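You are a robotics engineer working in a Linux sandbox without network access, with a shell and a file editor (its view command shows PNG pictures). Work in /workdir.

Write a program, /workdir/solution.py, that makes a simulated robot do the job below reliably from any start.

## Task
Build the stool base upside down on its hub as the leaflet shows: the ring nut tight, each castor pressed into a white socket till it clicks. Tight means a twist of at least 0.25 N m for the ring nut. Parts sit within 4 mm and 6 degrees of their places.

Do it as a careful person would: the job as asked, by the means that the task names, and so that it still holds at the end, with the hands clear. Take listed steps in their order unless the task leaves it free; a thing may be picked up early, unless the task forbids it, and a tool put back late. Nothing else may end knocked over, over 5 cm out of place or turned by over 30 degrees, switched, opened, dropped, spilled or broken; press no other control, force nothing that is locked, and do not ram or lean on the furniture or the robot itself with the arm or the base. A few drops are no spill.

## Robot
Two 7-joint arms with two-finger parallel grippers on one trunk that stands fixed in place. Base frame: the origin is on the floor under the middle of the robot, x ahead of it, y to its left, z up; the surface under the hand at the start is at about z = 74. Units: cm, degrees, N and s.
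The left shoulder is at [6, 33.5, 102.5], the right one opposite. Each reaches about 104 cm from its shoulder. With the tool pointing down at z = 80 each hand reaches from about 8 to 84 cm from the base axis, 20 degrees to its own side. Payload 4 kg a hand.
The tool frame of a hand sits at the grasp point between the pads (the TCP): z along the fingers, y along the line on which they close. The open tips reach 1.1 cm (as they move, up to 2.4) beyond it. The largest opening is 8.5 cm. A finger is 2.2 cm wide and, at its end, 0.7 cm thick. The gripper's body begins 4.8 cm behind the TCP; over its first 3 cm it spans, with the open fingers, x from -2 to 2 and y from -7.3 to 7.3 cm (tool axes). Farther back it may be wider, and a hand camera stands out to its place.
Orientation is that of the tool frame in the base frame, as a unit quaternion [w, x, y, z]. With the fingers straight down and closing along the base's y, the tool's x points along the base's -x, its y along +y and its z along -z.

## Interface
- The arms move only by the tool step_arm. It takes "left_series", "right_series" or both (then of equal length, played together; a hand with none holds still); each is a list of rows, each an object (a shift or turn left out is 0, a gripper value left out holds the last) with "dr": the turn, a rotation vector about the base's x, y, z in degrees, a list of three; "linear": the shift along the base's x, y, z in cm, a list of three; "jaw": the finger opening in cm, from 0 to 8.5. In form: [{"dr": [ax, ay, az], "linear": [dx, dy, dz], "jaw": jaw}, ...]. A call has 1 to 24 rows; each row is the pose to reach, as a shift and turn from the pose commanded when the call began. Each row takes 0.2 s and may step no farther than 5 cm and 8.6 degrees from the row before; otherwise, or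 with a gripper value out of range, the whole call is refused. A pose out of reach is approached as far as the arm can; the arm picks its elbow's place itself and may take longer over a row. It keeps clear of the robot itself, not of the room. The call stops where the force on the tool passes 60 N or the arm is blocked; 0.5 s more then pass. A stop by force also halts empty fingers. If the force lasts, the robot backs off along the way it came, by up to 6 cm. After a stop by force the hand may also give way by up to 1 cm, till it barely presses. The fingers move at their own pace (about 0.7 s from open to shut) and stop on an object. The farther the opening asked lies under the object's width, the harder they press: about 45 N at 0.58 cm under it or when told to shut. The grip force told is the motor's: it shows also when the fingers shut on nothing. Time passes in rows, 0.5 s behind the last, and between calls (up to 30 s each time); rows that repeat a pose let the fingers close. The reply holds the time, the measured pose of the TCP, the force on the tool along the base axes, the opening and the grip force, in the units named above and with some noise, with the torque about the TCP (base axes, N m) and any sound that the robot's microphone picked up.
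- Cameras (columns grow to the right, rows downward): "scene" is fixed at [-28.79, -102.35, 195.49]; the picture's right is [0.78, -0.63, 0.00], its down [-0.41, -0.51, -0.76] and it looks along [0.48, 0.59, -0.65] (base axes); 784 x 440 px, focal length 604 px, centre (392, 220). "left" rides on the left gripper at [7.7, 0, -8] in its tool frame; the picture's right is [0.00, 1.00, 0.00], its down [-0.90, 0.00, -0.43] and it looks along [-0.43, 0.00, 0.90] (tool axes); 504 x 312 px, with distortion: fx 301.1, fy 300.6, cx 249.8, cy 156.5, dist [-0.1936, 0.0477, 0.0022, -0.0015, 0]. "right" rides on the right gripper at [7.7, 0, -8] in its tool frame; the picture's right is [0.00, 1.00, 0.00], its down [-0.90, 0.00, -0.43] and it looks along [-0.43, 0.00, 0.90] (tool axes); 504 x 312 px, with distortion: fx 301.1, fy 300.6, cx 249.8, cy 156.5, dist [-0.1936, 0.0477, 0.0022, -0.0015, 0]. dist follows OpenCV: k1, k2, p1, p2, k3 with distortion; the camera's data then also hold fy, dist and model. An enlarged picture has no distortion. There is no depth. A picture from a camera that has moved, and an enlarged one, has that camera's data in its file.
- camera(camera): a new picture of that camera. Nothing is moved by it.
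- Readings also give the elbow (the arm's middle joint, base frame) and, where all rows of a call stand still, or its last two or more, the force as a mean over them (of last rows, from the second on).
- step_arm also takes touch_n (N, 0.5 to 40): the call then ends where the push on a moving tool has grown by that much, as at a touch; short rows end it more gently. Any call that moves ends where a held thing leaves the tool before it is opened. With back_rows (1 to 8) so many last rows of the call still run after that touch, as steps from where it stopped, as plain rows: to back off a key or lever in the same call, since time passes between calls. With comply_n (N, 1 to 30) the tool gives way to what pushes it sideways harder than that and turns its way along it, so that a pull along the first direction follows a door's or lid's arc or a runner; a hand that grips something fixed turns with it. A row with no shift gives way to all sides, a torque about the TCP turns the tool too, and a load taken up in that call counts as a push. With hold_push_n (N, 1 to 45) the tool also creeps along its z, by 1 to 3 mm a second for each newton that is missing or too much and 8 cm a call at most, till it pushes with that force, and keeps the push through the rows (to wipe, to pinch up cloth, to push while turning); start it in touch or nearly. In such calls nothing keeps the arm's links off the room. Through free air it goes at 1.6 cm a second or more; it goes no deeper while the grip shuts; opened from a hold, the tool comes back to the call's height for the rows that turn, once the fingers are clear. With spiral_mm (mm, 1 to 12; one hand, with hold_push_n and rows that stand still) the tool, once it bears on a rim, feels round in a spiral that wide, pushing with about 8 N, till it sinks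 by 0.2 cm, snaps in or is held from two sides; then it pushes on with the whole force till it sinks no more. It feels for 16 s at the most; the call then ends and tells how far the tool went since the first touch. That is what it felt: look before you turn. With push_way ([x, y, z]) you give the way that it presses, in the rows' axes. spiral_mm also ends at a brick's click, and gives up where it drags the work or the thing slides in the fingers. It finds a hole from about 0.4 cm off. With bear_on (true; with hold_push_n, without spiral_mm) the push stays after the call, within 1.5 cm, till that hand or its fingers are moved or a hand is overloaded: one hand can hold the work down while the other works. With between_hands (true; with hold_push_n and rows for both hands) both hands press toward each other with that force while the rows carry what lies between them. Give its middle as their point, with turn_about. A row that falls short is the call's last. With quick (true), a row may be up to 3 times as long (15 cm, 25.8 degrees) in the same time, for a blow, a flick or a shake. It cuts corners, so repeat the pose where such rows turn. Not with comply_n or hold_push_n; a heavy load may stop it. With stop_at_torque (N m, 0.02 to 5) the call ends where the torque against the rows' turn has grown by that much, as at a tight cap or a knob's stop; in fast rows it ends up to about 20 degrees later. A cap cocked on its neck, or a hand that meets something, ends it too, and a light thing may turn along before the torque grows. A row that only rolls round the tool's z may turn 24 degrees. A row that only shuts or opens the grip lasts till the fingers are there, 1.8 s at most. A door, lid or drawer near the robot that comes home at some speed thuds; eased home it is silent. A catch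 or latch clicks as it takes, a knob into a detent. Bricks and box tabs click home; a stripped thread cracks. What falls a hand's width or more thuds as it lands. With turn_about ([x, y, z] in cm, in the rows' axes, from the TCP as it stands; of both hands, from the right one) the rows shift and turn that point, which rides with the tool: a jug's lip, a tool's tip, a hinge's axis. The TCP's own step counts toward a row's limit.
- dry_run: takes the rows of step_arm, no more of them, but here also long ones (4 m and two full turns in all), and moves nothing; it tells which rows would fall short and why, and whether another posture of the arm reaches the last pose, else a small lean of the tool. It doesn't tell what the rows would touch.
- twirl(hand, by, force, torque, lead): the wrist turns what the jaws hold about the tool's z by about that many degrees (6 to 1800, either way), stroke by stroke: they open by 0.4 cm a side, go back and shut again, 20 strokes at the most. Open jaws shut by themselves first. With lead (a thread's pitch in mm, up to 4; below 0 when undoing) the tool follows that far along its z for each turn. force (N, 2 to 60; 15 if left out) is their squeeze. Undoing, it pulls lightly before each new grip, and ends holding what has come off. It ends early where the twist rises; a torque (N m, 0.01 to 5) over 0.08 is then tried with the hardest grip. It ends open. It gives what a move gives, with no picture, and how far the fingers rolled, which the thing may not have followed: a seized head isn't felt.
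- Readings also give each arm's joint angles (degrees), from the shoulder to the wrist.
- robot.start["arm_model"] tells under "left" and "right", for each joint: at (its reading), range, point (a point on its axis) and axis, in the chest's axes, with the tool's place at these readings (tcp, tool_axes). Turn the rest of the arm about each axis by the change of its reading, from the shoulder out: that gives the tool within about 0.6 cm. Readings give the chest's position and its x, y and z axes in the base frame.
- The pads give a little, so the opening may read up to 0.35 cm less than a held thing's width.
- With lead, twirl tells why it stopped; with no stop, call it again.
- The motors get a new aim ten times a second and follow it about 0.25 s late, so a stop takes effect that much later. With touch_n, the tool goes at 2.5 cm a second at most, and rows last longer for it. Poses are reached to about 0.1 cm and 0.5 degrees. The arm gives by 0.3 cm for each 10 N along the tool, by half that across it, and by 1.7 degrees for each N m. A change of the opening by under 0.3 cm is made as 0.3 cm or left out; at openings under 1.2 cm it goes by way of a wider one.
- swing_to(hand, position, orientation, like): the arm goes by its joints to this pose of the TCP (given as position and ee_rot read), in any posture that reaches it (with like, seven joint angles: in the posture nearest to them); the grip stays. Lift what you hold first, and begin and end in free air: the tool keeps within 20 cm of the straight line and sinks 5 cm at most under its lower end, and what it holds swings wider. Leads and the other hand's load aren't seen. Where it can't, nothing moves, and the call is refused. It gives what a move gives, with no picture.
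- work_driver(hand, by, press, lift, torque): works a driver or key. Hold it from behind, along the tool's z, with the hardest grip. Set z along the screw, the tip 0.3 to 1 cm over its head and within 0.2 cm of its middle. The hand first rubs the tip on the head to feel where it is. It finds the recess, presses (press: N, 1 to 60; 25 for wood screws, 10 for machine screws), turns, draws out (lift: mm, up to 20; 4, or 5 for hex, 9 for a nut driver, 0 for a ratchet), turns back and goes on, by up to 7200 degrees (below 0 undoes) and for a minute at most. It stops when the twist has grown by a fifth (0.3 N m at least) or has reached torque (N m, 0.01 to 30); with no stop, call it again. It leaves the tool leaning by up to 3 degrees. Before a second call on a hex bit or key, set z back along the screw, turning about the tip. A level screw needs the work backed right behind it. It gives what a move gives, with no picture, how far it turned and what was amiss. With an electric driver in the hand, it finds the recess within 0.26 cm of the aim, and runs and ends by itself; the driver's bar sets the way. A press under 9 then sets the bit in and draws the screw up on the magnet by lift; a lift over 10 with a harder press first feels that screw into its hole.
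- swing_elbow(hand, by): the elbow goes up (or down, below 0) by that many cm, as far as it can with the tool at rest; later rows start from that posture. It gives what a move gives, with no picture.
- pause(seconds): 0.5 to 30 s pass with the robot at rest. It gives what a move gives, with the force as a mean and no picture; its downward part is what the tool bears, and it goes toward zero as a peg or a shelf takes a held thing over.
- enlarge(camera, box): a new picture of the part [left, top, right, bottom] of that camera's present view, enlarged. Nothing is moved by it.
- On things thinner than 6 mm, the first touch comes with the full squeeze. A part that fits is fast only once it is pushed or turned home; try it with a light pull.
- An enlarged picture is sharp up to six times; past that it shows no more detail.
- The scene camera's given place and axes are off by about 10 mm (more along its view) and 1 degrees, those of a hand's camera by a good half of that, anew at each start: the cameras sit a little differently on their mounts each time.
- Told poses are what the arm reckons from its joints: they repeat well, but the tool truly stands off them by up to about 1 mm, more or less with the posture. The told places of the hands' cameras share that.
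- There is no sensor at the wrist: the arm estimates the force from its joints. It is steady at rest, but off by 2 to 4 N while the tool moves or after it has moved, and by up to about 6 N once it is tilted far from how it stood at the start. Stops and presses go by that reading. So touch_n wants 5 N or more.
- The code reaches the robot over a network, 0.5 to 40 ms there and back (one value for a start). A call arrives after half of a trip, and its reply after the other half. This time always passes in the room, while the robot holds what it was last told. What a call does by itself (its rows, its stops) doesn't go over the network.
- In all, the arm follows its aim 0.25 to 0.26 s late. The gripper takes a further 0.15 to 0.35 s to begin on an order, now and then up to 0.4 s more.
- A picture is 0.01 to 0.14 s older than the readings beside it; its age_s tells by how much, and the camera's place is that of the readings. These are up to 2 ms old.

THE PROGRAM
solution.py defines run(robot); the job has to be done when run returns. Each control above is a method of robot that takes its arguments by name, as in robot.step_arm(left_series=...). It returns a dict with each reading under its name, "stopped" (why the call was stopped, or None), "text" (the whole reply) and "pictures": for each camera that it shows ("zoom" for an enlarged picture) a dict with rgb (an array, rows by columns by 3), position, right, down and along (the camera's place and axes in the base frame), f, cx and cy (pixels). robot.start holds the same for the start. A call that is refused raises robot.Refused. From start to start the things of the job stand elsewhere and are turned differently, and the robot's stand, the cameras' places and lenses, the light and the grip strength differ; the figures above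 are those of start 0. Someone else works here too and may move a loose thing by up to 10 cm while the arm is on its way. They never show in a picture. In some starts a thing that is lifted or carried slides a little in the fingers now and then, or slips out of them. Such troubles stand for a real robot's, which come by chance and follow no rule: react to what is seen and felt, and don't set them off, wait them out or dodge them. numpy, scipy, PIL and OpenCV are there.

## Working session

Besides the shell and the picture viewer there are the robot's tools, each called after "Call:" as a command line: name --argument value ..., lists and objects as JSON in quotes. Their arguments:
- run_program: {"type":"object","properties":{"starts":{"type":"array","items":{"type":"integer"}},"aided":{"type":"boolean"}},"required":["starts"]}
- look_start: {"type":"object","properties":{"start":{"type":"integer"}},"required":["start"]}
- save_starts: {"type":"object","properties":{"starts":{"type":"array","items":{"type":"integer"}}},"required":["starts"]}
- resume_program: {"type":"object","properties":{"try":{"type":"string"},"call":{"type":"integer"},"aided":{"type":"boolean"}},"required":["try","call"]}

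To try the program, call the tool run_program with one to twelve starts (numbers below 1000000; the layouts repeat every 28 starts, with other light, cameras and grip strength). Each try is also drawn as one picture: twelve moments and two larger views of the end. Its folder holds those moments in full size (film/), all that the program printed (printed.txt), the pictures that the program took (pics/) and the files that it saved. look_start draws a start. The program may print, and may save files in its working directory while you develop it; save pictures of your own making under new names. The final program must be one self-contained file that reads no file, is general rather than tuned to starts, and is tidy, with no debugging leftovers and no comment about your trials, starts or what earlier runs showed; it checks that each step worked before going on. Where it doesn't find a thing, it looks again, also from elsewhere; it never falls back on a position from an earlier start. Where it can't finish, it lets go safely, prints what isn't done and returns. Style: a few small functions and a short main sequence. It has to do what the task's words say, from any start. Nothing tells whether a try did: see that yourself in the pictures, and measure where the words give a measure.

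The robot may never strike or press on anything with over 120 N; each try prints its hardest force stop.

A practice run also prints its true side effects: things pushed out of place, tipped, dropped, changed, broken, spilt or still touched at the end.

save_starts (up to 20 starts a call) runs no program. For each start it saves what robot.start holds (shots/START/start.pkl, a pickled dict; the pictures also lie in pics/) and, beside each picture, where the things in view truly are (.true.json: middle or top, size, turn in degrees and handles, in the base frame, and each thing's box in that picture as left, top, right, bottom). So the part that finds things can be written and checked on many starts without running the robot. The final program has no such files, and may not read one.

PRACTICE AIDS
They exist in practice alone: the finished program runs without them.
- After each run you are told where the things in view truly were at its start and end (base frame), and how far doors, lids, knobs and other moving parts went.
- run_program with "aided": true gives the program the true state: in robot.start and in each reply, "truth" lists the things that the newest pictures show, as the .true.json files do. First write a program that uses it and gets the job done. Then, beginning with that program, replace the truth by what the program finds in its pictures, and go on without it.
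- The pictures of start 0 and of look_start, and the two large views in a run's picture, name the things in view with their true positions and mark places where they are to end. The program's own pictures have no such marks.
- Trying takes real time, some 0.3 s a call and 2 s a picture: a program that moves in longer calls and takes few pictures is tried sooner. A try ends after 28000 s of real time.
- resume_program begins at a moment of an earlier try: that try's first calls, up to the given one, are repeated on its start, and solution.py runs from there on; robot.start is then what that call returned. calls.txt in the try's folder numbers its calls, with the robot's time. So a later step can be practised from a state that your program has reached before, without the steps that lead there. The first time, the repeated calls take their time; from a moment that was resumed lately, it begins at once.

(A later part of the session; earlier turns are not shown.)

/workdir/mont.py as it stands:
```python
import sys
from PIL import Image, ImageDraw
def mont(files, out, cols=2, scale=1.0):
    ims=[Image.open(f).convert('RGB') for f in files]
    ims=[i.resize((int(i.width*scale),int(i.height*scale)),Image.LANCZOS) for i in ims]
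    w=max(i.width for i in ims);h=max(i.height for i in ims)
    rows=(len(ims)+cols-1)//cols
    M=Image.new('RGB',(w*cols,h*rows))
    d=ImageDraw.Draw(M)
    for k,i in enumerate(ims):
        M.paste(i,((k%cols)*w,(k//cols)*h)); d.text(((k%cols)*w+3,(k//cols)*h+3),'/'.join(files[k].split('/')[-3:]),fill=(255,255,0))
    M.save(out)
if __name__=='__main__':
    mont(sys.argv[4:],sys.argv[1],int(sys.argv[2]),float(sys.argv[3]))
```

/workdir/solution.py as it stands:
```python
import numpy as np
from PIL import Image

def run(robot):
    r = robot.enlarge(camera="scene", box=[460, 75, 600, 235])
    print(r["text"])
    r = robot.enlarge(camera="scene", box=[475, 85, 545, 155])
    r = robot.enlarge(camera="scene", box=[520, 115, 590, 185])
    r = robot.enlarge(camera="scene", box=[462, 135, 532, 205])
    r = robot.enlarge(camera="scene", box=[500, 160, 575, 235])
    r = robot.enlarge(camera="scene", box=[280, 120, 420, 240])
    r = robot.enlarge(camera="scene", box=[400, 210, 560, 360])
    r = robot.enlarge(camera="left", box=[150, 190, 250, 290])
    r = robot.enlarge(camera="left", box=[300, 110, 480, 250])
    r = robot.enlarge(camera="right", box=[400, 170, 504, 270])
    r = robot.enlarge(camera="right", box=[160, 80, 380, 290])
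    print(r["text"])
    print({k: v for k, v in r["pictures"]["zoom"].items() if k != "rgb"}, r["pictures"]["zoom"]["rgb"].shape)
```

```bash
cd /workdir; cat > dumpraw.py <<'EOF'
import pickle,sys,os
from PIL import Image
for s in os.listdir('shots'):
    d=pickle.load(open(f'shots/{s}/start.pkl','rb'))
    os.makedirs(f'raw/{s}',exist_ok=True)
    for c,p in d['pictures'].items(): Image.fromarray(p['rgb']).save(f'raw/{s}/{c}.png')
EOF
python3 dumpraw.py; python3 mont.py v/a.png 2 1 raw/{1,2,3,4,5,6}/scene.png;  python3 - <<'EOF'
import json,pickle
for s in range(20):
    T={}
    for c in ['scene','left','right']:
        for t in json.load(open(f'/workdir/shots/{s}/pics/000_{c}.true.json'))['things']:
            T[(t['name'],tuple(t['centre']))]=t
    d=pickle.load(open(f'/workdir/shots/{s}/start.pkl','rb'))
    print('== ',s,d['left_position'],d['right_position'],d['chest position'],d['pictures']['scene']['position'])
    for n in sorted(set(k[0] for k in T)):
        ts=[t for k,t in T.items() if k[0]==n]
        print('  ',n,ts[0]['size'],' | '.join('%.0f,%.0f,%.1f y%.0f t%d'%(*t['centre'],t.get('yaw',0),t.get('tilt',0)) for t in ts))
EOF
```

```text
==  0 [42.74, 16.94, 106.63] [49.4, -22.68, 101.63] [-0.0, -0.01, 102.46] [ -28.79 -102.35  195.49]
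   clamp plate [10.0, 10.0, 1.1] 54,-18,75.4 y-90 t0
   stool castor [4.2, 4.2, 6.6] 53,-44,76.0 y79 t95 | 53,-21,77.9 y-116 t135 | 67,-10,76.9 y118 t95 | 59,-28,78.4 y0 t2 | 66,-30,77.0 y87 t102
   stool leg [17.5, 3.0, 5.8] 50,33,76.8 y82 t11 | 56,40,77.8 y90 t0 | 62,40,77.8 y90 t0 | 76,36,76.8 y156 t11 | 84,-9,76.8 y-50 t11
   white socket [2.3, 2.2, 2.4] 70,-16,76.1 y-155 t0 | 75,-23,76.1 y99 t0 | 72,-30,76.1 y0 t0 | 75,-41,75.2 y146 t0 | 78,-32,76.1 y65 t0
==  1 [44.39, 11.69, 110.29] [42.1, -18.51, 109.35] [-0.0, 0.01, 102.48] [ 44.3  -47.99 171.6 ]
   clamp plate [10.0, 10.0, 1.1] 53,-14,75.4 y-8 t0
   stool castor [4.2, 4.2, 6.6] 46,-36,76.0 y44 t95 | 60,-26,76.9 y-13 t95 | 62,-3,76.9 y-70 t95 | 69,-22,76.9 y-94 t95 | 65,-37,76.0 y-124 t95
   stool leg [17.5, 3.0, 5.8] 50,45,77.8 y90 t0 | 56,45,77.8 y90 t0 | 62,45,77.8 y90 t0 | 84,26,76.8 y-90 t11 | 78,47,76.8 y30 t11
   white socket [2.3, 2.2, 2.4] 79,-14,76.1 y-70 t0 | 72,-16,76.1 y69 t0 | 83,-14,76.1 y-175 t0 | 78,-37,75.2 y62 t0 | 76,-32,76.1 y171 t0
==  2 [45.77, 4.35, 100.31] [45.29, -30.01, 108.66] [0.01, 0.01, 102.48] [ 47.57 -74.53 159.02]
   clamp plate [10.0, 10.0, 1.1] 50,-19,75.4 y-83 t0
   stool castor [4.2, 4.2, 6.6] 61,-12,76.9 y-32 t95 | 53,-35,77.8 y126 t18 | 58,-48,76.0 y-3 t95 | 66,-29,76.9 y108 t95 | 78,-48,76.0 y71 t95
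   stool leg [17.5, 3.0, 5.8] 51,30,76.8 y86 t11 | 56,35,77.8 y90 t0 | 62,35,77.8 y90 t0 | 68,35,77.8 y90 t0 | 83,30,76.8 y120 t11
   white socket [2.3, 2.2, 2.4] 60,-35,76.1 y-95 t3 | 64,-35,76.1 y-73 t0 | 82,-35,76.1 y33 t0 | 48,-46,75.2 y-170 t0 | 72,-49,75.2 y168 t0
==  3 [53.41, 9.97, 101.6] [40.98, -20.88, 108.26] [0.01, 0.01, 102.47] [ 40.58 -85.51 189.92]
   clamp plate [10.0, 10.0, 1.1] 54,-23,75.4 y-90 t0
   stool castor [4.2, 4.2, 6.6] 61,-10,76.9 y-12 t95 | 56,-32,77.8 y-63 t18 | 67,-46,76.0 y-171 t95 | 81,-33,76.9 y58 t95 | 65,-36,76.9 y-29 t95
   stool leg [17.5, 3.0, 5.8] 50,35,77.8 y90 t0 | 56,35,77.8 y90 t0 | 62,35,77.8 y90 t0 | 81,14,76.8 y-135 t11 | 74,35,77.8 y76 t0
   white socket [2.3, 2.2, 2.4] 68,-22,76.1 y-1 t0 | 73,-22,76.1 y102 t0 | 69,-27,76.1 y-97 t0 | 80,-42,76.1 y-6 t0 | 64,-16,76.1 y-63 t0
==  4 [45.17, 8.58, 107.71] [44.58, -31.12, 108.43] [-0.0, 0.0, 102.48] [ 37.3  -85.36 152.7 ]
   clamp plate [10.0, 10.0, 1.1] 54,-28,75.4 y-90 t0
   stool castor [4.2, 4.2, 6.6] 52,-52,77.2 y-170 t153 | 46,-52,76.0 y48 t95 | 66,-51,76.1 y-122 t101 | 59,-38,78.4 y0 t2 | 46,-38,76.0 y-111 t95
   stool leg [17.5, 3.0, 5.8] 48,31,77.4 y66 t4 | 56,30,77.8 y90 t0 | 64,24,76.8 y-103 t11 | 85,21,76.8 y72 t11 | 75,30,77.8 y90 t0
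   white socket [2.3, 2.2, 2.4] 78,-33,76.1 y-119 t0 | 76,-26,76.1 y34 t0 | 84,-27,76.1 y-139 t0 | 78,-44,76.1 y-10 t0 | 83,-46,76.1 y-156 t0
==  5 [37.56, 2.85, 103.51] [42.11, -34.43, 106.96] [0.0, -0.01, 102.49] [  24.49 -117.06  164.16]
   clamp plate [10.0, 10.0, 1.1] 52,-26,75.4 y90 t0
   stool castor [4.2, 4.2, 6.6] 61,-53,76.0 y26 t95 | 63,-16,76.9 y49 t95 | 70,-44,76.9 y101 t95 | 61,-38,76.9 y94 t95 | 54,-51,76.1 y-85 t101
   stool leg [17.5, 3.0, 5.8] 49,21,76.8 y94 t11 | 56,30,77.8 y90 t0 | 62,30,77.8 y90 t0 | 82,7,76.8 y-47 t11 | 74,26,76.8 y147 t11
   white socket [2.3, 2.2, 2.4] 73,-28,76.1 y-90 t0 | 78,-35,76.1 y-123 t0 | 84,-40,76.1 y150 t0 | 83,-53,75.2 y135 t0 | 76,-50,74.9 y8 t79
==  6 [50.48, 20.16, 103.28] [46.46, -28.27, 106.0] [0.0, 0.01, 102.48] [ 49.44 -63.41 159.12]
   clamp plate [10.0, 10.0, 1.1] 55,-12,75.4 y-88 t0
   stool castor [4.2, 4.2, 6.6] 60,-40,77.2 y56 t171 | 52,-23,78.4 y0 t2 | 72,-30,77.2 y-148 t109 | 59,-23,78.4 y0 t2 | 67,-35,76.1 y-146 t98
   stool leg [17.5, 3.0, 5.8] 50,45,77.8 y90 t0 | 56,45,77.8 y90 t0 | 62,45,77.8 y90 t0 | 81,24,76.8 y-75 t11 | 76,43,76.8 y132 t11
   white socket [2.3, 2.2, 2.4] 77,-12,76.1 y129 t0 | 74,-20,76.1 y-28 t0 | 69,-24,76.1 y135 t0 | 64,-8,76.1 y-91 t0 | 79,-32,76.1 y-94 t0
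==  7 [43.77, 14.06, 107.4] [48.11, -25.27, 102.82] [0.01, 0.01, 102.5] [ 22.52 -84.85 187.97]
   clamp plate [10.0, 10.0, 1.1] 54,-13,75.4 y-90 t0
   stool castor [4.2, 4.2, 6.6] 54,-38,76.0 y-174 t95 | 64,-45,76.0 y119 t95 | 59,-30,78.4 y0 t2 | 63,-23,76.9 y139 t95 | 66,-37,77.2 y176 t153
   stool leg [17.5, 3.0, 5.8] 50,45,77.8 y90 t0 | 56,45,77.8 y90 t0 | 62,45,77.8 y90 t0 | 81,35,76.8 y-106 t11 | 69,38,76.8 y88 t11
   white socket [2.3, 2.2, 2.4] 79,-19,76.1 y-83 t0 | 72,-21,76.1 y-154 t0 | 83,-24,76.1 y156 t0 | 82,-33,76.1 y72 t0 | 66,-42,74.9 y110 t79
==  8 [43.31, 15.37, 106.69] [40.8, -21.08, 108.6] [-0.0, -0.01, 102.49] [ 56.76 -68.43 154.91]
   clamp plate [10.0, 10.0, 1.1] 54,-13,75.4 y-90 t0
   stool castor [4.2, 4.2, 6.6] 65,-7,76.9 y-71 t95 | 45,-22,76.1 y164 t89 | 57,-35,76.0 y-35 t96 | 75,-12,76.9 y74 t95 | 67,-28,76.9 y-3 t95
   stool leg [17.5, 3.0, 5.8] 50,45,77.8 y90 t0 | 56,45,77.8 y90 t0 | 62,45,77.8 y90 t0 | 68,45,77.8 y90 t0 | 76,46,77.9 y115 t1
   white socket [2.3, 2.2, 2.4] 77,-16,76.1 y-93 t0 | 83,-19,76.1 y-139 t0 | 72,-18,76.1 y161 t0 | 78,-38,75.2 y120 t0 | 68,-38,75.2 y-120 t0
==  9 [50.9, 19.03, 101.86] [41.23, -64.64, 104.76] [0.01, 0.0, 102.47] [ 35.61 -63.82 179.59]
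   clamp plate [10.0, 10.0, 1.1] 50,-10,75.4 y-124 t0
   stool castor [4.2, 4.2, 6.6] 63,-7,76.9 y75 t95 | 57,1,76.9 y58 t95 | 52,-26,78.2 y84 t105 | 80,-25,76.9 y121 t95 | 78,-37,76.0 y97 t95
   stool leg [17.5, 3.0, 5.8] 50,45,77.8 y90 t0 | 56,45,77.8 y90 t0 | 62,45,77.8 y90 t0 | 67,39,76.8 y92 t11 | 82,44,77.3 y128 t5
   white socket [2.3, 2.2, 2.4] 73,-14,76.1 y-90 t0 | 78,-14,76.1 y-153 t0 | 70,-25,76.1 y-169 t0 | 62,-38,75.2 y12 t0 | 66,-38,75.2 y-100 t0
==  10 [52.12, 15.4, 102.92] [47.71, -26.04, 108.16] [0.02, -0.0, 102.47] [ 53.13 -79.66 140.18]
   clamp plate [10.0, 10.0, 1.1] 54,-13,75.4 y-90 t0
   stool castor [4.2, 4.2, 6.6] 56,-35,76.0 y-146 t95 | 64,-40,76.0 y125 t95 | 80,-36,76.0 y-77 t95 | 59,-23,78.4 y0 t2 | 47,-25,76.5 y160 t117
   stool leg [17.5, 3.0, 5.8] 50,45,77.8 y90 t0 | 56,45,77.8 y90 t0 | 62,45,77.8 y90 t0 | 68,45,77.8 y90 t0 | 80,38,76.8 y88 t11
   white socket [2.3, 2.2, 2.4] 77,-19,76.1 y-50 t0 | 74,-13,76.1 y-61 t0 | 84,-24,76.1 y161 t0 | 61,-2,76.1 y-133 t0 | 71,-32,76.1 y-117 t0
==  11 [45.65, 4.9, 100.6] [41.54, -35.07, 108.74] [0.01, 0.02, 102.47] [ 38.68 -85.91 158.94]
   clamp plate [10.0, 10.0, 1.1] 52,-24,75.4 y-132 t0
   stool castor [4.2, 4.2, 6.6] 55,-54,76.0 y116 t95 | 48,-49,76.3 y-89 t110 | 77,-54,76.0 y-178 t95 | 59,-38,78.4 y0 t2 | 64,-22,76.9 y-71 t95
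   stool leg [17.5, 3.0, 5.8] 48,20,76.6 y-108 t15 | 56,30,77.8 y90 t0 | 62,30,77.8 y90 t0 | 68,30,77.8 y90 t0 | 85,29,76.6 y-25 t15
   white socket [2.3, 2.2, 2.4] 75,-26,76.1 y-139 t0 | 79,-36,76.1 y-57 t0 | 83,-31,76.1 y23 t0 | 76,-47,76.1 y-152 t0 | 64,-51,75.2 y-21 t0
==  12 [44.51, 11.59, 107.6] [46.61, -27.92, 106.45] [0.01, 0.0, 102.46] [ 12.13 -85.63 181.92]
   clamp plate [10.0, 10.0, 1.1] 51,-16,75.4 y146 t0
   stool castor [4.2, 4.2, 6.6] 50,-41,76.0 y154 t94 | 45,-29,76.0 y111 t95 | 79,-39,76.6 y-104 t90 | 60,-26,76.9 y-29 t95 | 61,-41,77.1 y68 t153
   stool leg [17.5, 3.0, 5.8] 50,40,77.8 y90 t0 | 56,40,77.8 y90 t0 | 62,40,77.8 y90 t0 | 70,30,76.8 y-103 t11 | 82,4,76.8 y-91 t11
   white socket [2.3, 2.2, 2.4] 72,-16,76.1 y-12 t0 | 84,-21,76.1 y96 t0 | 77,-16,76.1 y-108 t0 | 67,-34,76.1 y100 t4 | 74,-33,76.1 y134 t0
==  13 [51.85, 16.2, 102.76] [45.25, -30.14, 105.88] [0.0, 0.03, 102.48] [ -29.85 -119.    186.15]
   clamp plate [10.0, 10.0, 1.1] 51,-20,75.4 y-134 t0
   stool castor [4.2, 4.2, 6.6] 52,-40,78.4 y0 t2 | 64,-9,77.0 y46 t101 | 78,-47,76.0 y10 t95 | 59,-33,78.4 y0 t2 | 60,-46,76.1 y131 t90
   stool leg [17.5, 3.0, 5.8] 50,35,77.8 y90 t0 | 56,35,77.8 y90 t0 | 62,35,77.8 y90 t0 | 68,35,77.8 y90 t0 | 84,37,76.6 y-2 t13
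   white socket [2.3, 2.2, 2.4] 69,-34,76.1 y61 t0 | 80,-21,76.1 y-1 t0 | 80,-30,76.1 y3 t0 | 65,-49,75.2 y125 t0 | 50,-46,75.2 y15 t0
==  14 [47.85, 25.77, 103.44] [48.61, -24.34, 106.62] [-0.02, -0.02, 102.48] [ 35.71 -50.62 171.19]
   clamp plate [10.0, 10.0, 1.1] 51,-16,75.4 y57 t0
   stool castor [4.2, 4.2, 6.6] 47,-35,76.0 y168 t95 | 63,1,76.9 y28 t95 | 77,-34,76.4 y-53 t113 | 66,-24,76.9 y177 t95 | 57,-38,76.1 y134 t90
   stool leg [17.5, 3.0, 5.8] 47,40,76.3 y65 t10 | 56,45,77.8 y90 t0 | 62,45,77.8 y90 t0 | 68,45,77.8 y90 t0 | 84,43,76.8 y56 t11
   white socket [2.3, 2.2, 2.4] 78,-19,76.1 y-171 t0 | 77,-15,76.1 y-26 t0 | 80,-25,76.1 y143 t0 | 50,-46,74.9 y98 t79 | 53,-38,75.2 y7 t0
==  15 [37.55, 2.38, 101.05] [54.0, -47.02, 102.54] [-0.0, -0.03, 102.48] [  15.41 -149.4   192.74]
   clamp plate [10.0, 10.0, 1.1] 54,-33,75.4 y-90 t0
   stool castor [4.2, 4.2, 6.6] 78,-55,76.2 y-96 t104 | 55,-47,77.0 y81 t90 | 59,-55,76.0 y-165 t95 | 59,-43,78.4 y0 t2 | 45,-22,76.1 y-129 t88
   stool leg [17.5, 3.0, 5.8] 47,24,76.5 y118 t15 | 56,25,77.8 y90 t0 | 62,25,77.8 y90 t0 | 68,25,77.8 y90 t0 | 85,14,76.8 y58 t11
   white socket [2.3, 2.2, 2.4] 67,-38,76.1 y-118 t0 | 65,-45,76.1 y-155 t0 | 78,-43,76.1 y-30 t0 | 56,-23,76.1 y-137 t0 | 53,-57,75.2 y-84 t0
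==  16 [42.09, 18.43, 110.96] [49.83, -21.76, 101.12] [-0.0, -0.01, 102.49] [ 20.99  79.1  147.51]
   clamp plate [10.0, 10.0, 1.1] 51,-12,75.4 y143 t0
   stool castor [4.2, 4.2, 6.6] 59,-42,77.3 y-104 t160 | 51,-38,76.0 y-146 t95 | 59,-27,76.9 y-15 t46 | 65,-14,76.9 y-62 t95 | 70,-37,76.0 y-160 t95
   stool leg [17.5, 3.0, 5.8] 50,45,77.8 y90 t0 | 56,45,77.8 y90 t0 | 62,45,77.8 y90 t0 | 68,45,77.8 y90 t0 | 82,46,77.8 y127 t0
   white socket [2.3, 2.2, 2.4] 78,-18,76.1 y159 t0 | 75,-24,76.1 y-78 t0 | 69,-24,76.1 y-150 t0 | 71,-31,76.1 y-126 t0 | 65,-6,76.1 y-108 t0
==  17 [43.9, 13.68, 108.21] [48.7, -23.99, 102.59] [-0.0, 0.0, 102.48] [ 52.61 -56.06 169.53]
   clamp plate [10.0, 10.0, 1.1] 54,-13,75.4 y-90 t0
   stool castor [4.2, 4.2, 6.6] 50,-38,76.0 y87 t95 | 50,-28,76.9 y-18 t47 | 64,-3,76.9 y-56 t95 | 60,-26,77.0 y78 t90 | 59,-44,77.2 y-109 t153
   stool leg [17.5, 3.0, 5.8] 47,36,76.5 y-106 t19 | 56,45,77.8 y90 t0 | 62,45,77.8 y90 t0 | 68,45,77.8 y90 t0 | 84,27,76.8 y-99 t11
   white socket [2.3, 2.2, 2.4] 84,-11,76.1 y-41 t0 | 80,-25,76.1 y85 t0 | 70,-23,76.1 y-121 t0 | 81,-31,76.1 y59 t0 | 66,-28,76.1 y-131 t0
==  18 [42.36, 18.08, 109.99] [43.45, -15.25, 108.23] [0.01, 0.01, 102.47] [ 29.38  78.26 144.76]
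   clamp plate [10.0, 10.0, 1.1] 51,-12,75.4 y-156 t0
   stool castor [4.2, 4.2, 6.6] 53,-24,77.8 y77 t18 | 66,-4,76.9 y-175 t95 | 50,-36,76.0 y-146 t95 | 61,-22,76.9 y-87 t95 | 62,-40,76.0 y55 t95
   stool leg [17.5, 3.0, 5.8] 47,35,76.6 y117 t18 | 56,45,77.8 y90 t0 | 62,45,77.8 y90 t0 | 68,45,77.8 y90 t0 | 81,22,76.8 y-132 t11
   white socket [2.3, 2.2, 2.4] 83,-24,76.1 y-81 t0 | 76,-12,76.1 y-140 t0 | 77,-24,76.1 y14 t0 | 60,-2,76.1 y-17 t0 | 75,-36,75.2 y-21 t0
==  19 [43.43, 15.12, 106.25] [47.75, -25.88, 101.62] [0.0, -0.01, 102.5] [ 20.99  78.91 143.87]
   clamp plate [10.0, 10.0, 1.1] 52,-14,75.4 y-102 t0
   stool castor [4.2, 4.2, 6.6] 58,-1,76.9 y17 t95 | 46,-32,76.4 y-149 t97 | 56,-39,76.0 y29 t95 | 59,-23,78.4 y0 t2 | 70,-29,76.9 y-117 t95
   stool leg [17.5, 3.0, 5.8] 50,45,77.8 y90 t0 | 56,45,77.8 y90 t0 | 62,45,77.8 y90 t0 | 68,45,77.8 y90 t0 | 82,36,76.8 y118 t11
   white socket [2.3, 2.2, 2.4] 81,-12,76.1 y53 t0 | 69,-22,76.1 y-130 t0 | 64,-24,76.1 y137 t0 | 72,-38,75.2 y-154 t0 | 82,-37,75.2 y-90 t0
```

View /workdir/v/a.png

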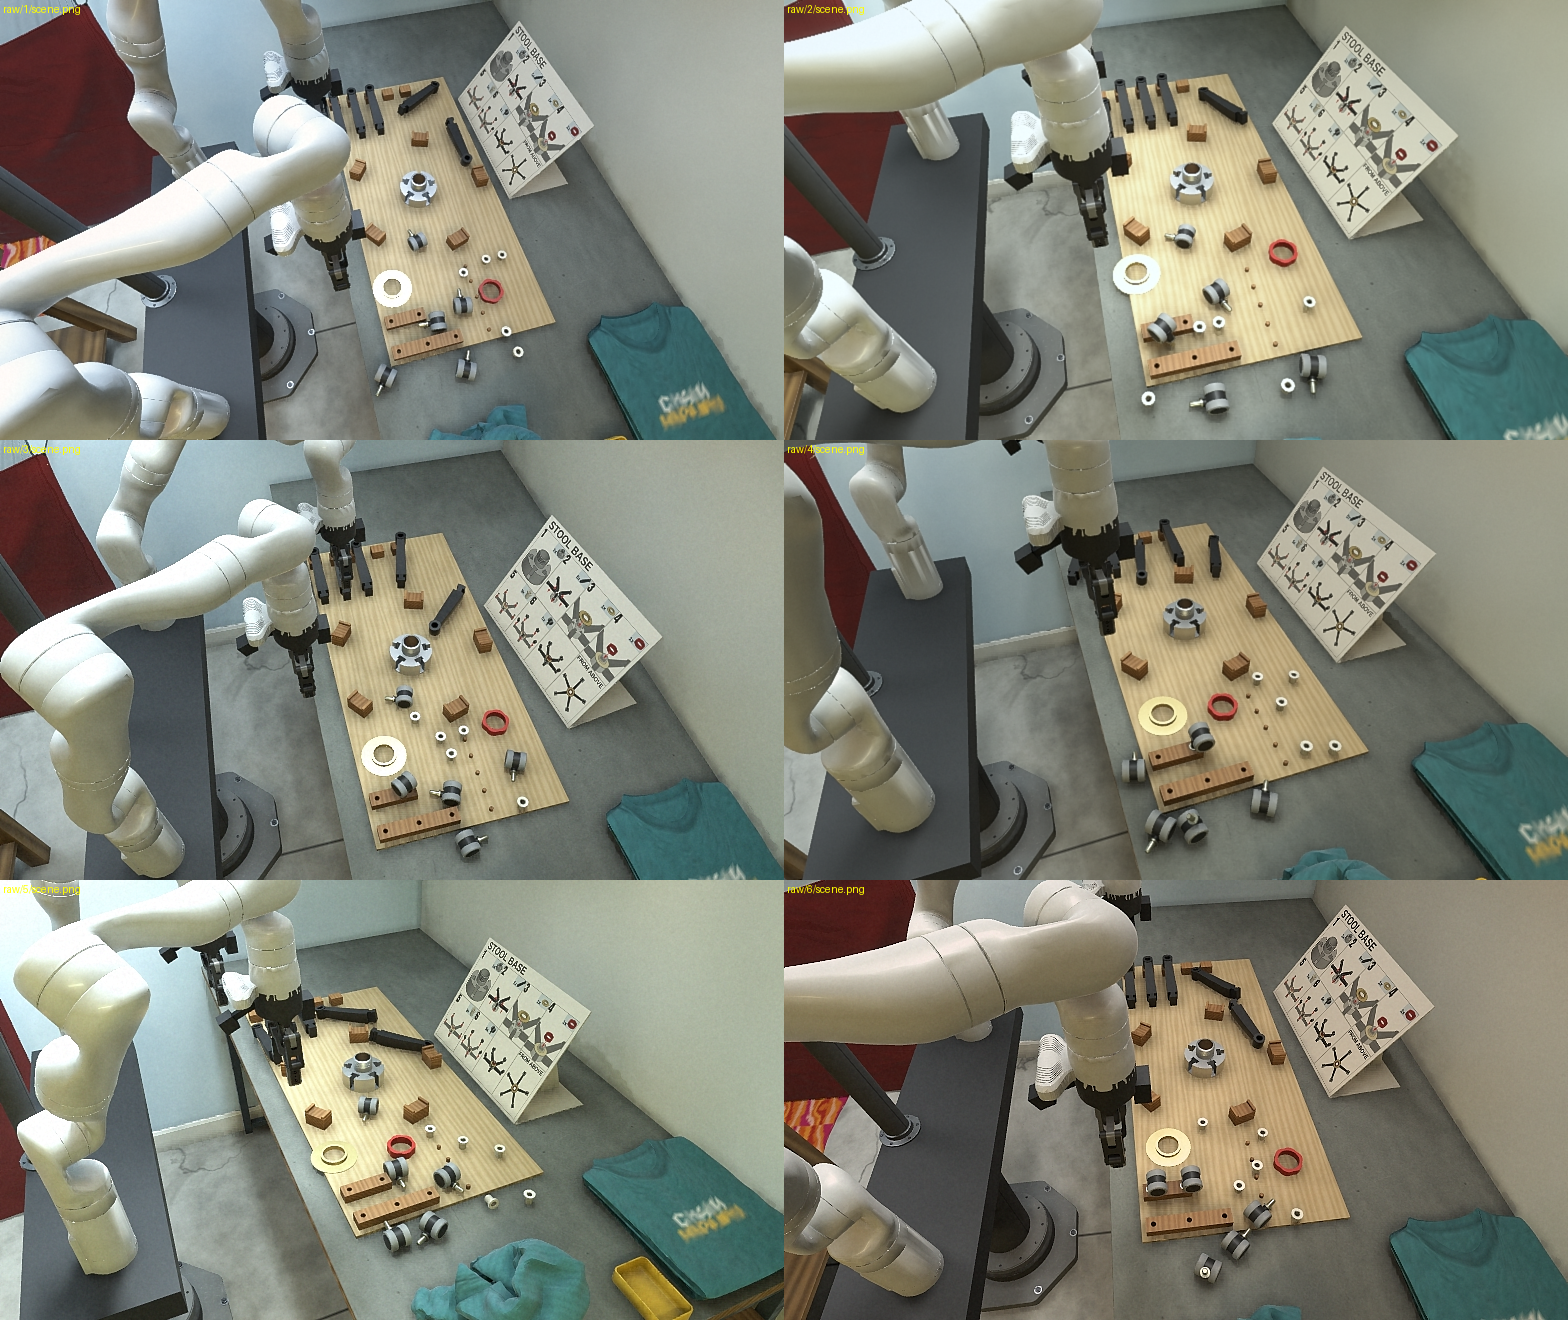

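```bash
cd /workdir; mkdir -p dev; cat > dev/base0.py <<'EOF'
import numpy as np, pickle, time, cv2
from scipy.spatial.transform import Rotation as Rot

def rotv(v): return Rot.from_rotvec(np.radians(v)).as_matrix()
def logr(R): return np.degrees(Rot.from_matrix(R).as_rotvec())
def unit(v): v=np.asarray(v,float); return v/np.linalg.norm(v)
DOWN=np.diag([-1.,1,-1])
def tool(yaw=0,tilt=0):
    """tilt>0: fingers lean away (toward +x at yaw 0)"""
    return rotv([0,0,yaw])@rotv([0,-tilt,0])@DOWN
CAM_P=np.array([7.7,0,-8.]); CAM_R=np.array([[0,1,0],[-.9024,0,-.431],[-.431,0,.9024]]).T
LOG=[]
class Hand:
    def __init__(s,robot,name):
        s.robot,s.name=robot,name; s.take(robot.start)
    def take(s,r):
        s.r=r
        if s.name+'_position' in r:
            s.p=np.array(r[s.name+'_position'],float); q=r[s.name+'_ee_rot']
            s.R=Rot.from_quat([*q[1:],q[0]]).as_matrix(); s.q=r.get(s.name+'_joint angles'); s.gap=r[s.name+'_finger_gap']; s.F=np.array(r[s.name+'_force'])
        return r
    def rows(s,rows,**k): return s.take(s.robot.step_arm(**{s.name+'_series':rows},**k))
    def go(s,p=None,R=None,jaw=None,step=4.,**k):
        p=s.p if p is None else np.array(p,float); R=s.R if R is None else R
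        while True:
            d=p-s.p; w=logr(R@s.R.T)
            n=max(1,int(np.ceil(max(np.linalg.norm(d)/step,np.linalg.norm(w)/8))))
            rows=[dict(linear=list(d*(i+1)/n),dr=list(w*(i+1)/n),**({} if jaw is None else dict(jaw=jaw))) for i in range(min(n,24))]
            r=s.rows(rows,**k)
            if n<=24 or r['stopped']: break
        e=np.linalg.norm(p-s.p),np.linalg.norm(logr(R@s.R.T))
        if r['stopped'] or e[0]>.3 or e[1]>1: print('go',s.name,p.round(1),'err',np.round(e,2),r['stopped'],s.q)
        return r
    def jaw(s,j): return s.rows([dict(jaw=j)])
    def aim(s,pt,dist,yaw,elev):
        """camera looks at pt from dist; elev = angle of the view from vertical, toward yaw"""
        R=tool(yaw,elev-25.53); c=np.array(pt)-dist*(R@CAM_R[:,2]); return s.go(c-R@CAM_P,R)
    def shot(s,tag,pt=None,zoom=None):
        if zoom is None:
            r=s.robot.camera(camera=s.name); pic=r['pictures'][s.name]
        else:
            c=(s.R@CAM_R).T@(np.array(pt)-s.p-s.R@CAM_P); x,y=c[:2]/c[2]; r2=x*x+y*y; k=1-.19*r2+.047*r2*r2
            u,v=250+301*x*k,156+301*y*k; w,h=252/zoom,156/zoom
            u=np.clip(u,w,504-w); v=np.clip(v,h,312-h)
            r=s.robot.enlarge(camera=s.name,box=[float(u-w),float(v-h),float(u+w),float(v+h)]); pic=r['pictures']['zoom']
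        LOG.append(dict(tag=tag,hand=s.name,p=s.p,R=s.R,q=s.q,gap=s.gap,pic=pic,truth=r.get('truth')))
        return pic
def dump(): pickle.dump(LOG,open('log.pkl','wb'))
EOF
cat > dev/e1.py <<'EOF'
def run(robot):
    L,Rr=Hand(robot,'left'),Hand(robot,'right')
    t=time.time()
    r=Rr.go([42,-40,105]); print(time.time()-t, r.keys(), r['pictures'].keys()); print(r['text'])
    hub=np.array([67,10,79.])
    for yaw,el,d in [(0,25,30),(0,10,22),(-60,30,22),(60,25,22),(-120,20,22),(-30,55,22)]:
        L.aim(hub,d,yaw,el); print(L.p,L.q)
        t=time.time(); L.shot('hub'); print(time.time()-t); L.shot('hubz',hub,1.8)
    leg=np.array([56,45,78.])
    L.go(L.p+[0,0,8])
    for yaw,el,d in [(0,25,26),(0,0,24),(0,50,24),(90,25,24)]:
        L.aim(leg,d,yaw,el); print(L.p,L.q)
        L.shot('leg'); L.shot('legz',leg+[0,-7,0],3); L.shot('legz',leg+[0,7,1],3)
    dump()
    print(r.get('truth'))
EOF
cat dev/base0.py dev/e1.py > solution.py
```

```text
(no output)
```

Call:
run_program --starts '[1]' --aided true

```text
start 1: the program ran to its end; ended at 31 s after 36 calls; force stops 0; side effects: none; picture: runs/004_start1/film.png
truly, at the start (base frame, cm): stool leg middle [50.2, 44.8, 77.8], turned 90.0 degrees; white socket middle [78.6, -13.6, 76.1], turned -70.0 degrees; stool leg middle [56.3, 44.8, 77.8], turned 90.0 degrees; white socket middle [71.6, -15.7, 76.1], turned 69.0 degrees; stool leg middle [62.4, 44.8, 77.8], turned 90.0 degrees; white socket middle [83.1, -13.5, 76.1], turned -175.0 degrees; stool leg middle [84.5, 25.9, 76.8], turned -90.0 degrees; white socket middle [77.7, -37.4, 75.2], turned 62.0 degrees; stool leg middle [78.1, 47.1, 76.8], turned 30.0 degrees; white socket middle [76.5, -32.4, 76.1], turned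 171.0 degrees; clamp plate middle [53.0, -14.5, 75.4], turned -8.0 degrees; stool castor middle [45.5, -35.7, 76.0], turned 44.0 degrees; stool castor middle [60.1, -25.9, 76.9], turned -13.0 degrees; stool castor middle [62.3, -2.9, 76.9], turned -70.0 degrees; stool castor middle [68.7, -22.5, 76.9], turned -94.0 degrees; stool castor middle [65.1, -37.0, 76.0], turned -124.0 degrees
truly, at the end (base frame, cm): stool leg middle [50.2, 44.8, 77.8], turned 90.0 degrees; white socket middle [78.6, -13.6, 76.1], turned -70.0 degrees; stool leg middle [56.3, 44.8, 77.8], turned 90.0 degrees; white socket middle [71.6, -15.7, 76.1], turned 69.0 degrees; stool leg middle [62.4, 44.8, 77.8], turned 90.0 degrees; white socket middle [83.1, -13.5, 76.1], turned -175.0 degrees; stool leg middle [84.5, 25.9, 76.8], turned -90.0 degrees; white socket middle [77.7, -37.4, 75.2], turned 62.0 degrees; stool leg middle [78.1, 47.1, 76.8], turned 30.0 degrees; white socket middle [76.5, -32.4, 76.1], turned 171.0 degrees; clamp plate middle [53.0, -14.5, 75.4], turned -8.0 degrees; stool castor middle [45.5, -35.7, 76.0], turned 44.0 degrees; stool castor middle [60.1, -25.9, 76.9], turned -13.0 degrees; stool castor middle [62.3, -2.9, 76.9], turned -70.0 degrees; stool castor middle [68.7, -22.5, 76.9], turned -94.0 degrees; stool castor middle [65.1, -37.0, 76.0], turned -124.0 degrees
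.04 93.5 ] [-8.8, 29.5, 9.0, 88.5, -5.1, 63.1, -161.1]
[59.53 45.   91.48] [-6.1, 60.4, 14.2, 36.9, -5.3, 107.9, -164.5]
[47.83 44.97 89.39] [-14.0, 17.3, 10.5, 125.9, -41.6, 19.2, -118.8]
go left [56.  42.5 91.7] err [ 2.15 23.28] None [27.4, 85.2, 123.6, 97.9, -84.1, 117.2, -175.3]
[54.01 42.96 91.01] [27.4, 85.2, 123.6, 97.9, -84.1, 117.2, -175.3]
[{'name': 'stool leg', 'centre': [50.2, 44.8, 77.8], 'size': [17.5, 3.0, 5.8], 'yaw': 90.0, 'tilt': 0, 'foot_top_z': [74.9, 80.7]}, {'name': 'white socket', 'centre': [78.6, -13.6, 76.1], 'size': [2.3, 2.2, 2.4], 'yaw': -70.0, 'tilt': 0, 'foot_top_z': [74.9, 77.3]}, {'name': 'stool leg', 'centre': [56.3, 44.8, 77.8], 'size': [17.5, 3.0, 5.8], 'yaw': 90.0, 'tilt': 0, 'foot_top_z': [74.9, 80.7]}, {'name': 'white socket', 'centre': [71.6, -15.7, 76.1], 'size': [2.3, 2.2, 2.4], 'yaw': 69.0, 'tilt': 0, 'foot_top_z': [74.9, 77.3]}, {'name': 'stool leg', 'centre': [62.4, 44.8, 77.8], 'size': [17.5, 3.0, 5.8], 'yaw': 90.0, 'tilt': 0, 'foot_top_z': [74.9, 80.7]}, {'name': 'white socket', 'centre': [83.1, -13.5, 76.1], 'size': [2.3, 2.2, 2.4], 'yaw': -175.0, 'tilt': 0, 'foot_top_z': [74.9, 77.3]}, {'name': 'stool leg', 'centre': [84.5, 25.9, 76.8], 'size': [17.5, 3.0, 5.8], 'yaw': -90.0, 'tilt': 11, 'foot_top_z': [72.3, 81.4]}, {'name': 'white socket', 'centre': [77.7, -37.4, 75.2], 'size': [2.3, 2.2, 2.4], 'yaw': 62.0, 'tilt': 0, 'foot_top_z': [74.0, 76.4]}, {'name': 'stool leg', 'centre': [78.1, 47.1, 76.8], 'size': [17.5, 3.0, 5.8], 'yaw': 30.0, 'tilt': 11, 'foot_top_z': [72.3, 81.4]}, {'name': 'white socket', 'centre': [76.5, -32.4, 76.1], 'size': [2.3, 2.2, 2.4], 'yaw': 171.0, 'tilt': 0, 'foot_top_z': [74.9, 77.3]}, {'name': 'clamp plate', 'centre': [53.0, -14.5, 75.4], 'size': [10.0, 10.0, 1.1], 'yaw': -8.0, 'tilt': 0, 'foot_top_z':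 [74.9, 76.0]}, {'name': 'stool castor', 'centre': [45.5, -35.7, 76.0], 'size': [4.2, 4.2, 6.6], 'yaw': 44.0, 'tilt': 95, 'foot_top_z': [73.6, 78.4]}, {'name': 'stool castor', 'centre': [60.1, -25.9, 76.9], 'size': [4.2, 4.2, 6.6], 'yaw': -13.0, 'tilt': 95, 'foot_top_z': [74.5, 79.3]}, {'name': 'stool castor', 'centre': [62.3, -2.9, 76.9], 'size': [4.2, 4.2, 6.6], 'yaw': -70.0, 'tilt': 95, 'foot_top_z': [74.5, 79.3]}, {'name': 'stool castor', 'centre': [68.7, -22.5, 76.9], 'size': [4.2, 4.2, 6.6], 'yaw': -94.0, 'tilt': 95, 'foot_top_z': [74.5, 79.3]}, {'name': 'stool castor', 'centre': [65.1, -37.0, 76.0], 'size': [4.2, 4.2, 6.6], 'yaw': -124.0, 'tilt': 95, 'foot_top_z': [73.6, 78.4]}]
```

```bash
cd /workdir; head -c 2200 runs/004_start1/printed.txt; ls runs/004_start1 runs/004_start1/pics | tr '\n' ' '; python3 - <<'EOF'
import pickle
from PIL import Image
L=pickle.load(open('/workdir/runs/004_start1/log.pkl','rb'))
import numpy as np
h=[l['pic']['rgb'][:312] for l in L if l['tag']=='hubz']
Image.fromarray(np.vstack([np.hstack(h[:3]),np.hstack(h[3:])])).save('/workdir/v/a.png')
h=[l['pic']['rgb'][:312] for l in L if l['tag'].startswith('leg')]
Image.fromarray(np.vstack([np.hstack(h[i:i+3]) for i in range(0,12,3)])).save('/workdir/v/b.png')
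EOF
```

```text
0.8802628517150879 dict_keys(['stopped', 'text', 'time_s', 'left_position', 'left_ee_rot', 'left_force', 'left_moment', 'left_finger_gap', 'left_gripper_force', 'left_joint angles', 'left_elbow', 'right_position', 'right_ee_rot', 'right_force', 'right_moment', 'right_finger_gap', 'right_gripper_force', 'right_joint angles', 'right_elbow', "right joints allow a turn about the tool's z of", 'chest position', 'chest axes', 'truth', 'pictures']) dict_keys([])
time_s: 1.8
left_position: [44.4, 11.69, 110.29]
left_ee_rot: [0.0, 0.0, 1.0, -0.001]
left_force: [-0.2, 0.0, 0.2]
left_moment: [-0.04, -0.07, 0.0]
left_finger_gap: 8.51
left_gripper_force: 0.0
left_joint angles: [10.9, 19.4, -26.8, 74.6, 8.6, 88.0, 143.4]
left_elbow: [19.58, 30.99, 142.3]
right_position: [41.99, -40.05, 105.01]
right_ee_rot: [0.001, -0.001, 1.0, 0.003]
right_force: [0.4, 0.3, 4.1]
right_moment: [-0.13, 0.08, 0.04]
right_finger_gap: 8.51
right_gripper_force: 0.1
right_joint angles: [-58.1, 16.8, -60.4, 95.0, 14.6, 76.8, 175.6]
right_elbow: [11.4, -43.28, 142.9]
right joints allow a turn about the tool's z of: [360.0, -50.0]
chest position: [-0.0, 0.01, 102.48]
chest axes: [[1.0, 0.0, 0.0], [0.0, 1.0, 0.0], [0.0, 0.0, 1.0]]
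[62.01  9.94 98.08] [13.3, 46.8, -22.9, 50.6, 16.2, 85.8, 149.2]
0.3068671226501465
go left [68.5 10.  90.9] err [2.82 4.17] None [18.5, 72.8, -20.6, 2.6, 16.1, 115.3, 159.2]
[66.54 10.02 92.96] [18.5, 72.8, -20.6, 2.6, 16.1, 115.3, 159.2]
0.3553807735443115
go left [65.6 12.3 90.7] err [ 0.6  14.34] None [-0.9, 81.2, -111.5, 50.8, 95.5, 110.9, 175.3]
[65.89 11.93 91.05] [-0.9, 81.2, -111.5, 50.8, 95.5, 110.9, 175.3]
0.304567813873291
[66.08  8.55 90.94] [3.3, 73.4, -89.3, 44.2, 77.2, 101.3, 71.1]
0.37352871894836426
[67.33 10.5  90.98] [4.4, 68.6, -74.8, 44.5, 69.7, 96.9, -106.7]
0.3646688461303711
[60.69 13.77 88.47] [3.3, 32.6, -17.4, 105.7, 9.2, 14.1, -174.0]
0.35668444633483887
[52.71 45.04 93.5 ] [-8.8, 29.5, 9.0, 88.5, -5.1, 63.1, -161.1]
[59.53 45.   91.48] [-6.1, 60.4, 14.2, 36.9, -5.3, 107.9, -164.5]
[47.83 44.97 89.39] [-14.0, 17.3, 10.5, 125.9, -41.6, 19.2, -118.8]
go left [56.  42.5 91.7] err [ 2.15 23.28] None [27.4, 85.2, 123.6, 97.9, -84.1, 117.2, -175.3]
[54.runs/004_start1: calls.txt film film.png log.pkl pics printed.txt solution.py  runs/004_start1/pics: 000_left.json 000_left.png 000_right.json 000_right.png 000_scene.json 000_scene.png 003_left.json 003_left.png 004_zoom.json 004_zoom.png 007_left.json 007_left.png 008_zoom.json 008_zoom.png 010_left.json 010_left.png 011_zoom.json 011_zoom.png 014_left.json 014_left.png 015_zoom.json 015_zoom.png 018_left.json 018_left.png 019_zoom.json 019_zoom.png 021_left.json 021_left.png 022_zoom.json 022_zoom.png 026_left.json 026_left.png 027_zoom.json 027_zoom.png 028_zoom.json 028_zoom.png 030_left.json 030_left.png 031_zoom.json 031_zoom.png 032_zoom.json 032_zoom.png 034_left.json 034_left.png 035_zoom.json 035_zoom.png 036_zoom.json 036_zoom.png 039_left.json 039_left.png 040_zoom.json 040_zoom.png 041_zoom.json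 041_zoom.png 
```

View /workdir/v/a.png

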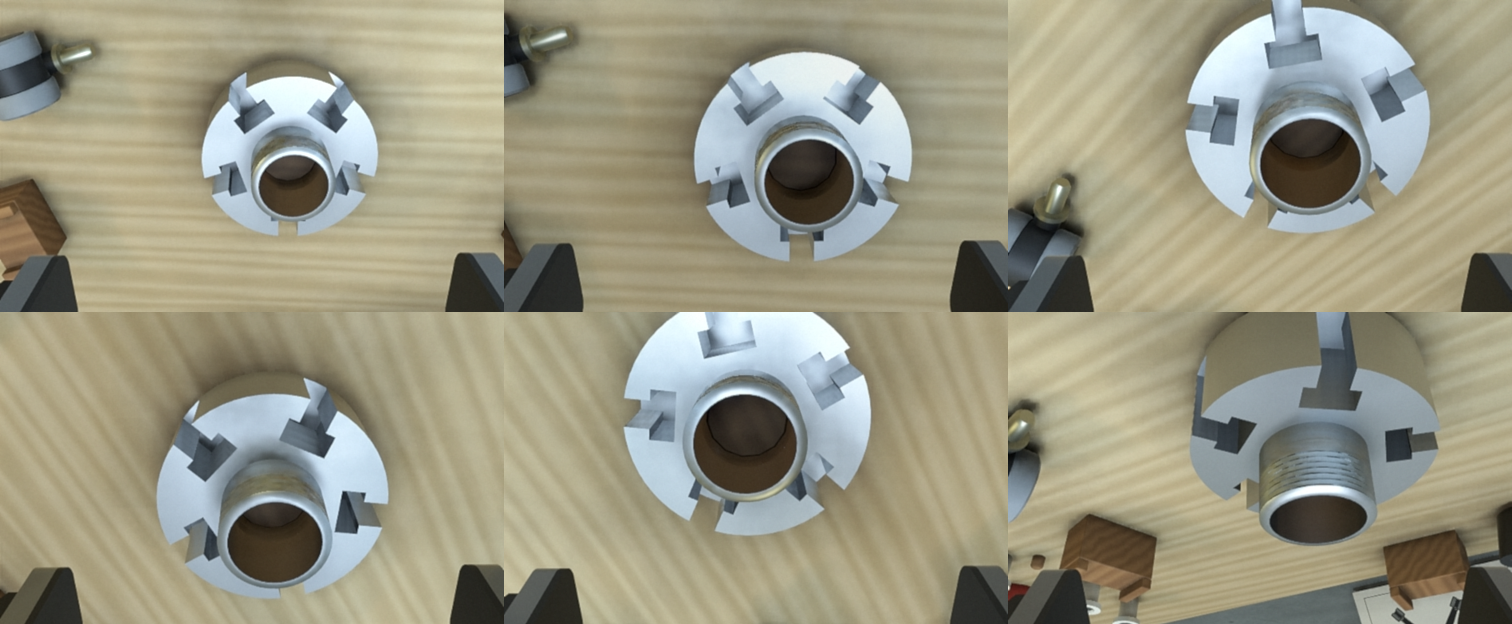

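View /workdir/v/b.png

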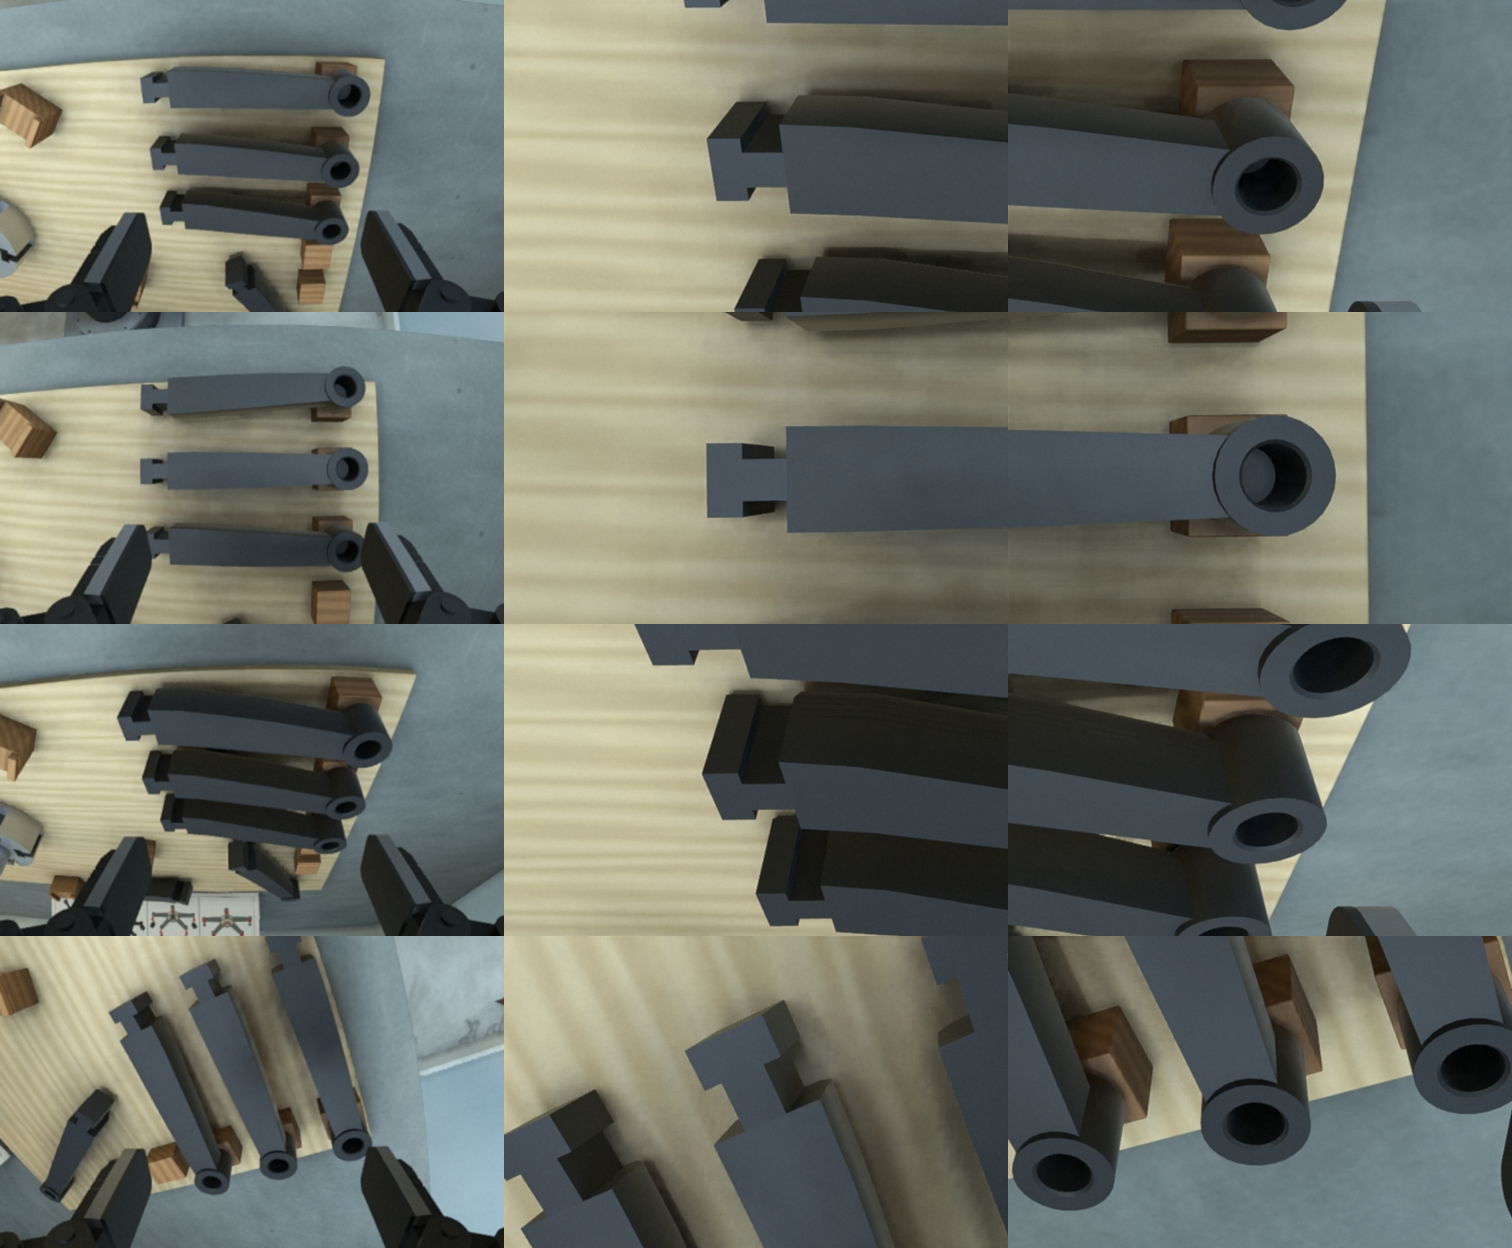

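```bash
cd /workdir; cat > /tmp/k.py <<'EOF'
import pickle,numpy as np
from scipy.spatial.transform import Rotation as Rot
np.set_printoptions(precision=3,suppress=True)
for s in (0,5,9):
  d=pickle.load(open(f'shots/{s}/start.pkl','rb'))
  for h in('left','right'):
    m=d['arm_model'][h]
    R=np.eye(3);t=np.zeros(3);P=[];A=[]
    for a,p,ax in zip(m['at'],m['point'],m['axis']):
        P.append(R@p+t);A.append(R@ax)
        Q=Rot.from_rotvec(np.radians(-a)*np.array(ax)).as_matrix()
        t=t+R@(p-Q@p);R=R@Q
    if s==0: print(h);print(np.hstack([P,A]))
    print(R@m['tcp']+t,(R@np.array(m['tool_axes']).T).ravel())
EOF
python3 /tmp/k.py; python3 mont.py v/a.png 2 1 raw/{16,18,13,15}/scene.png
```

```text
left
[[  6.     33.    -12.84    0.      0.     -1.   ]
 [  6.002  33.541  -0.     -0.      1.      0.   ]
 [  5.997  34.173  21.033   0.      0.      1.   ]
 [  5.997  33.542  42.074  -0.      1.     -0.   ]
 [  5.999  32.907  62.923  -0.      0.      1.   ]
 [  5.998  32.88   73.512   0.      1.     -0.   ]
 [  6.001  32.872  90.252   0.      0.      1.   ]]
[  5.999  32.88  104.462] [-1. -0.  0.  0. -1.  0.  0.  0.  1.]
right
[[  6.    -33.    -12.84    0.      0.      1.   ]
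 [  5.998 -33.537   0.      0.      1.      0.   ]
 [  5.995 -34.173  21.037  -0.      0.     -1.   ]
 [  5.997 -33.545  42.079   0.      1.     -0.   ]
 [  6.    -32.905  62.922  -0.     -0.     -1.   ]
 [  6.003 -32.887  73.516   0.      1.     -0.   ]
 [  6.007 -32.869  90.256  -0.     -0.     -1.   ]]
[  6.01  -32.873 104.466] [-1. -0.  0.  0. -1.  0.  0.  0.  1.]
[  6.005  32.875 104.459] [-1. -0.  0.  0. -1.  0.  0.  0.  1.]
[  6.012 -32.867 104.461] [-1.  0.  0. -0. -1.  0.  0.  0.  1.]
[  5.991  32.859 104.456] [-1. -0. -0.  0. -1. -0. -0. -0.  1.]
[  5.998 -32.864 104.465] [-1.  0. -0. -0. -1. -0. -0. -0.  1.]
```

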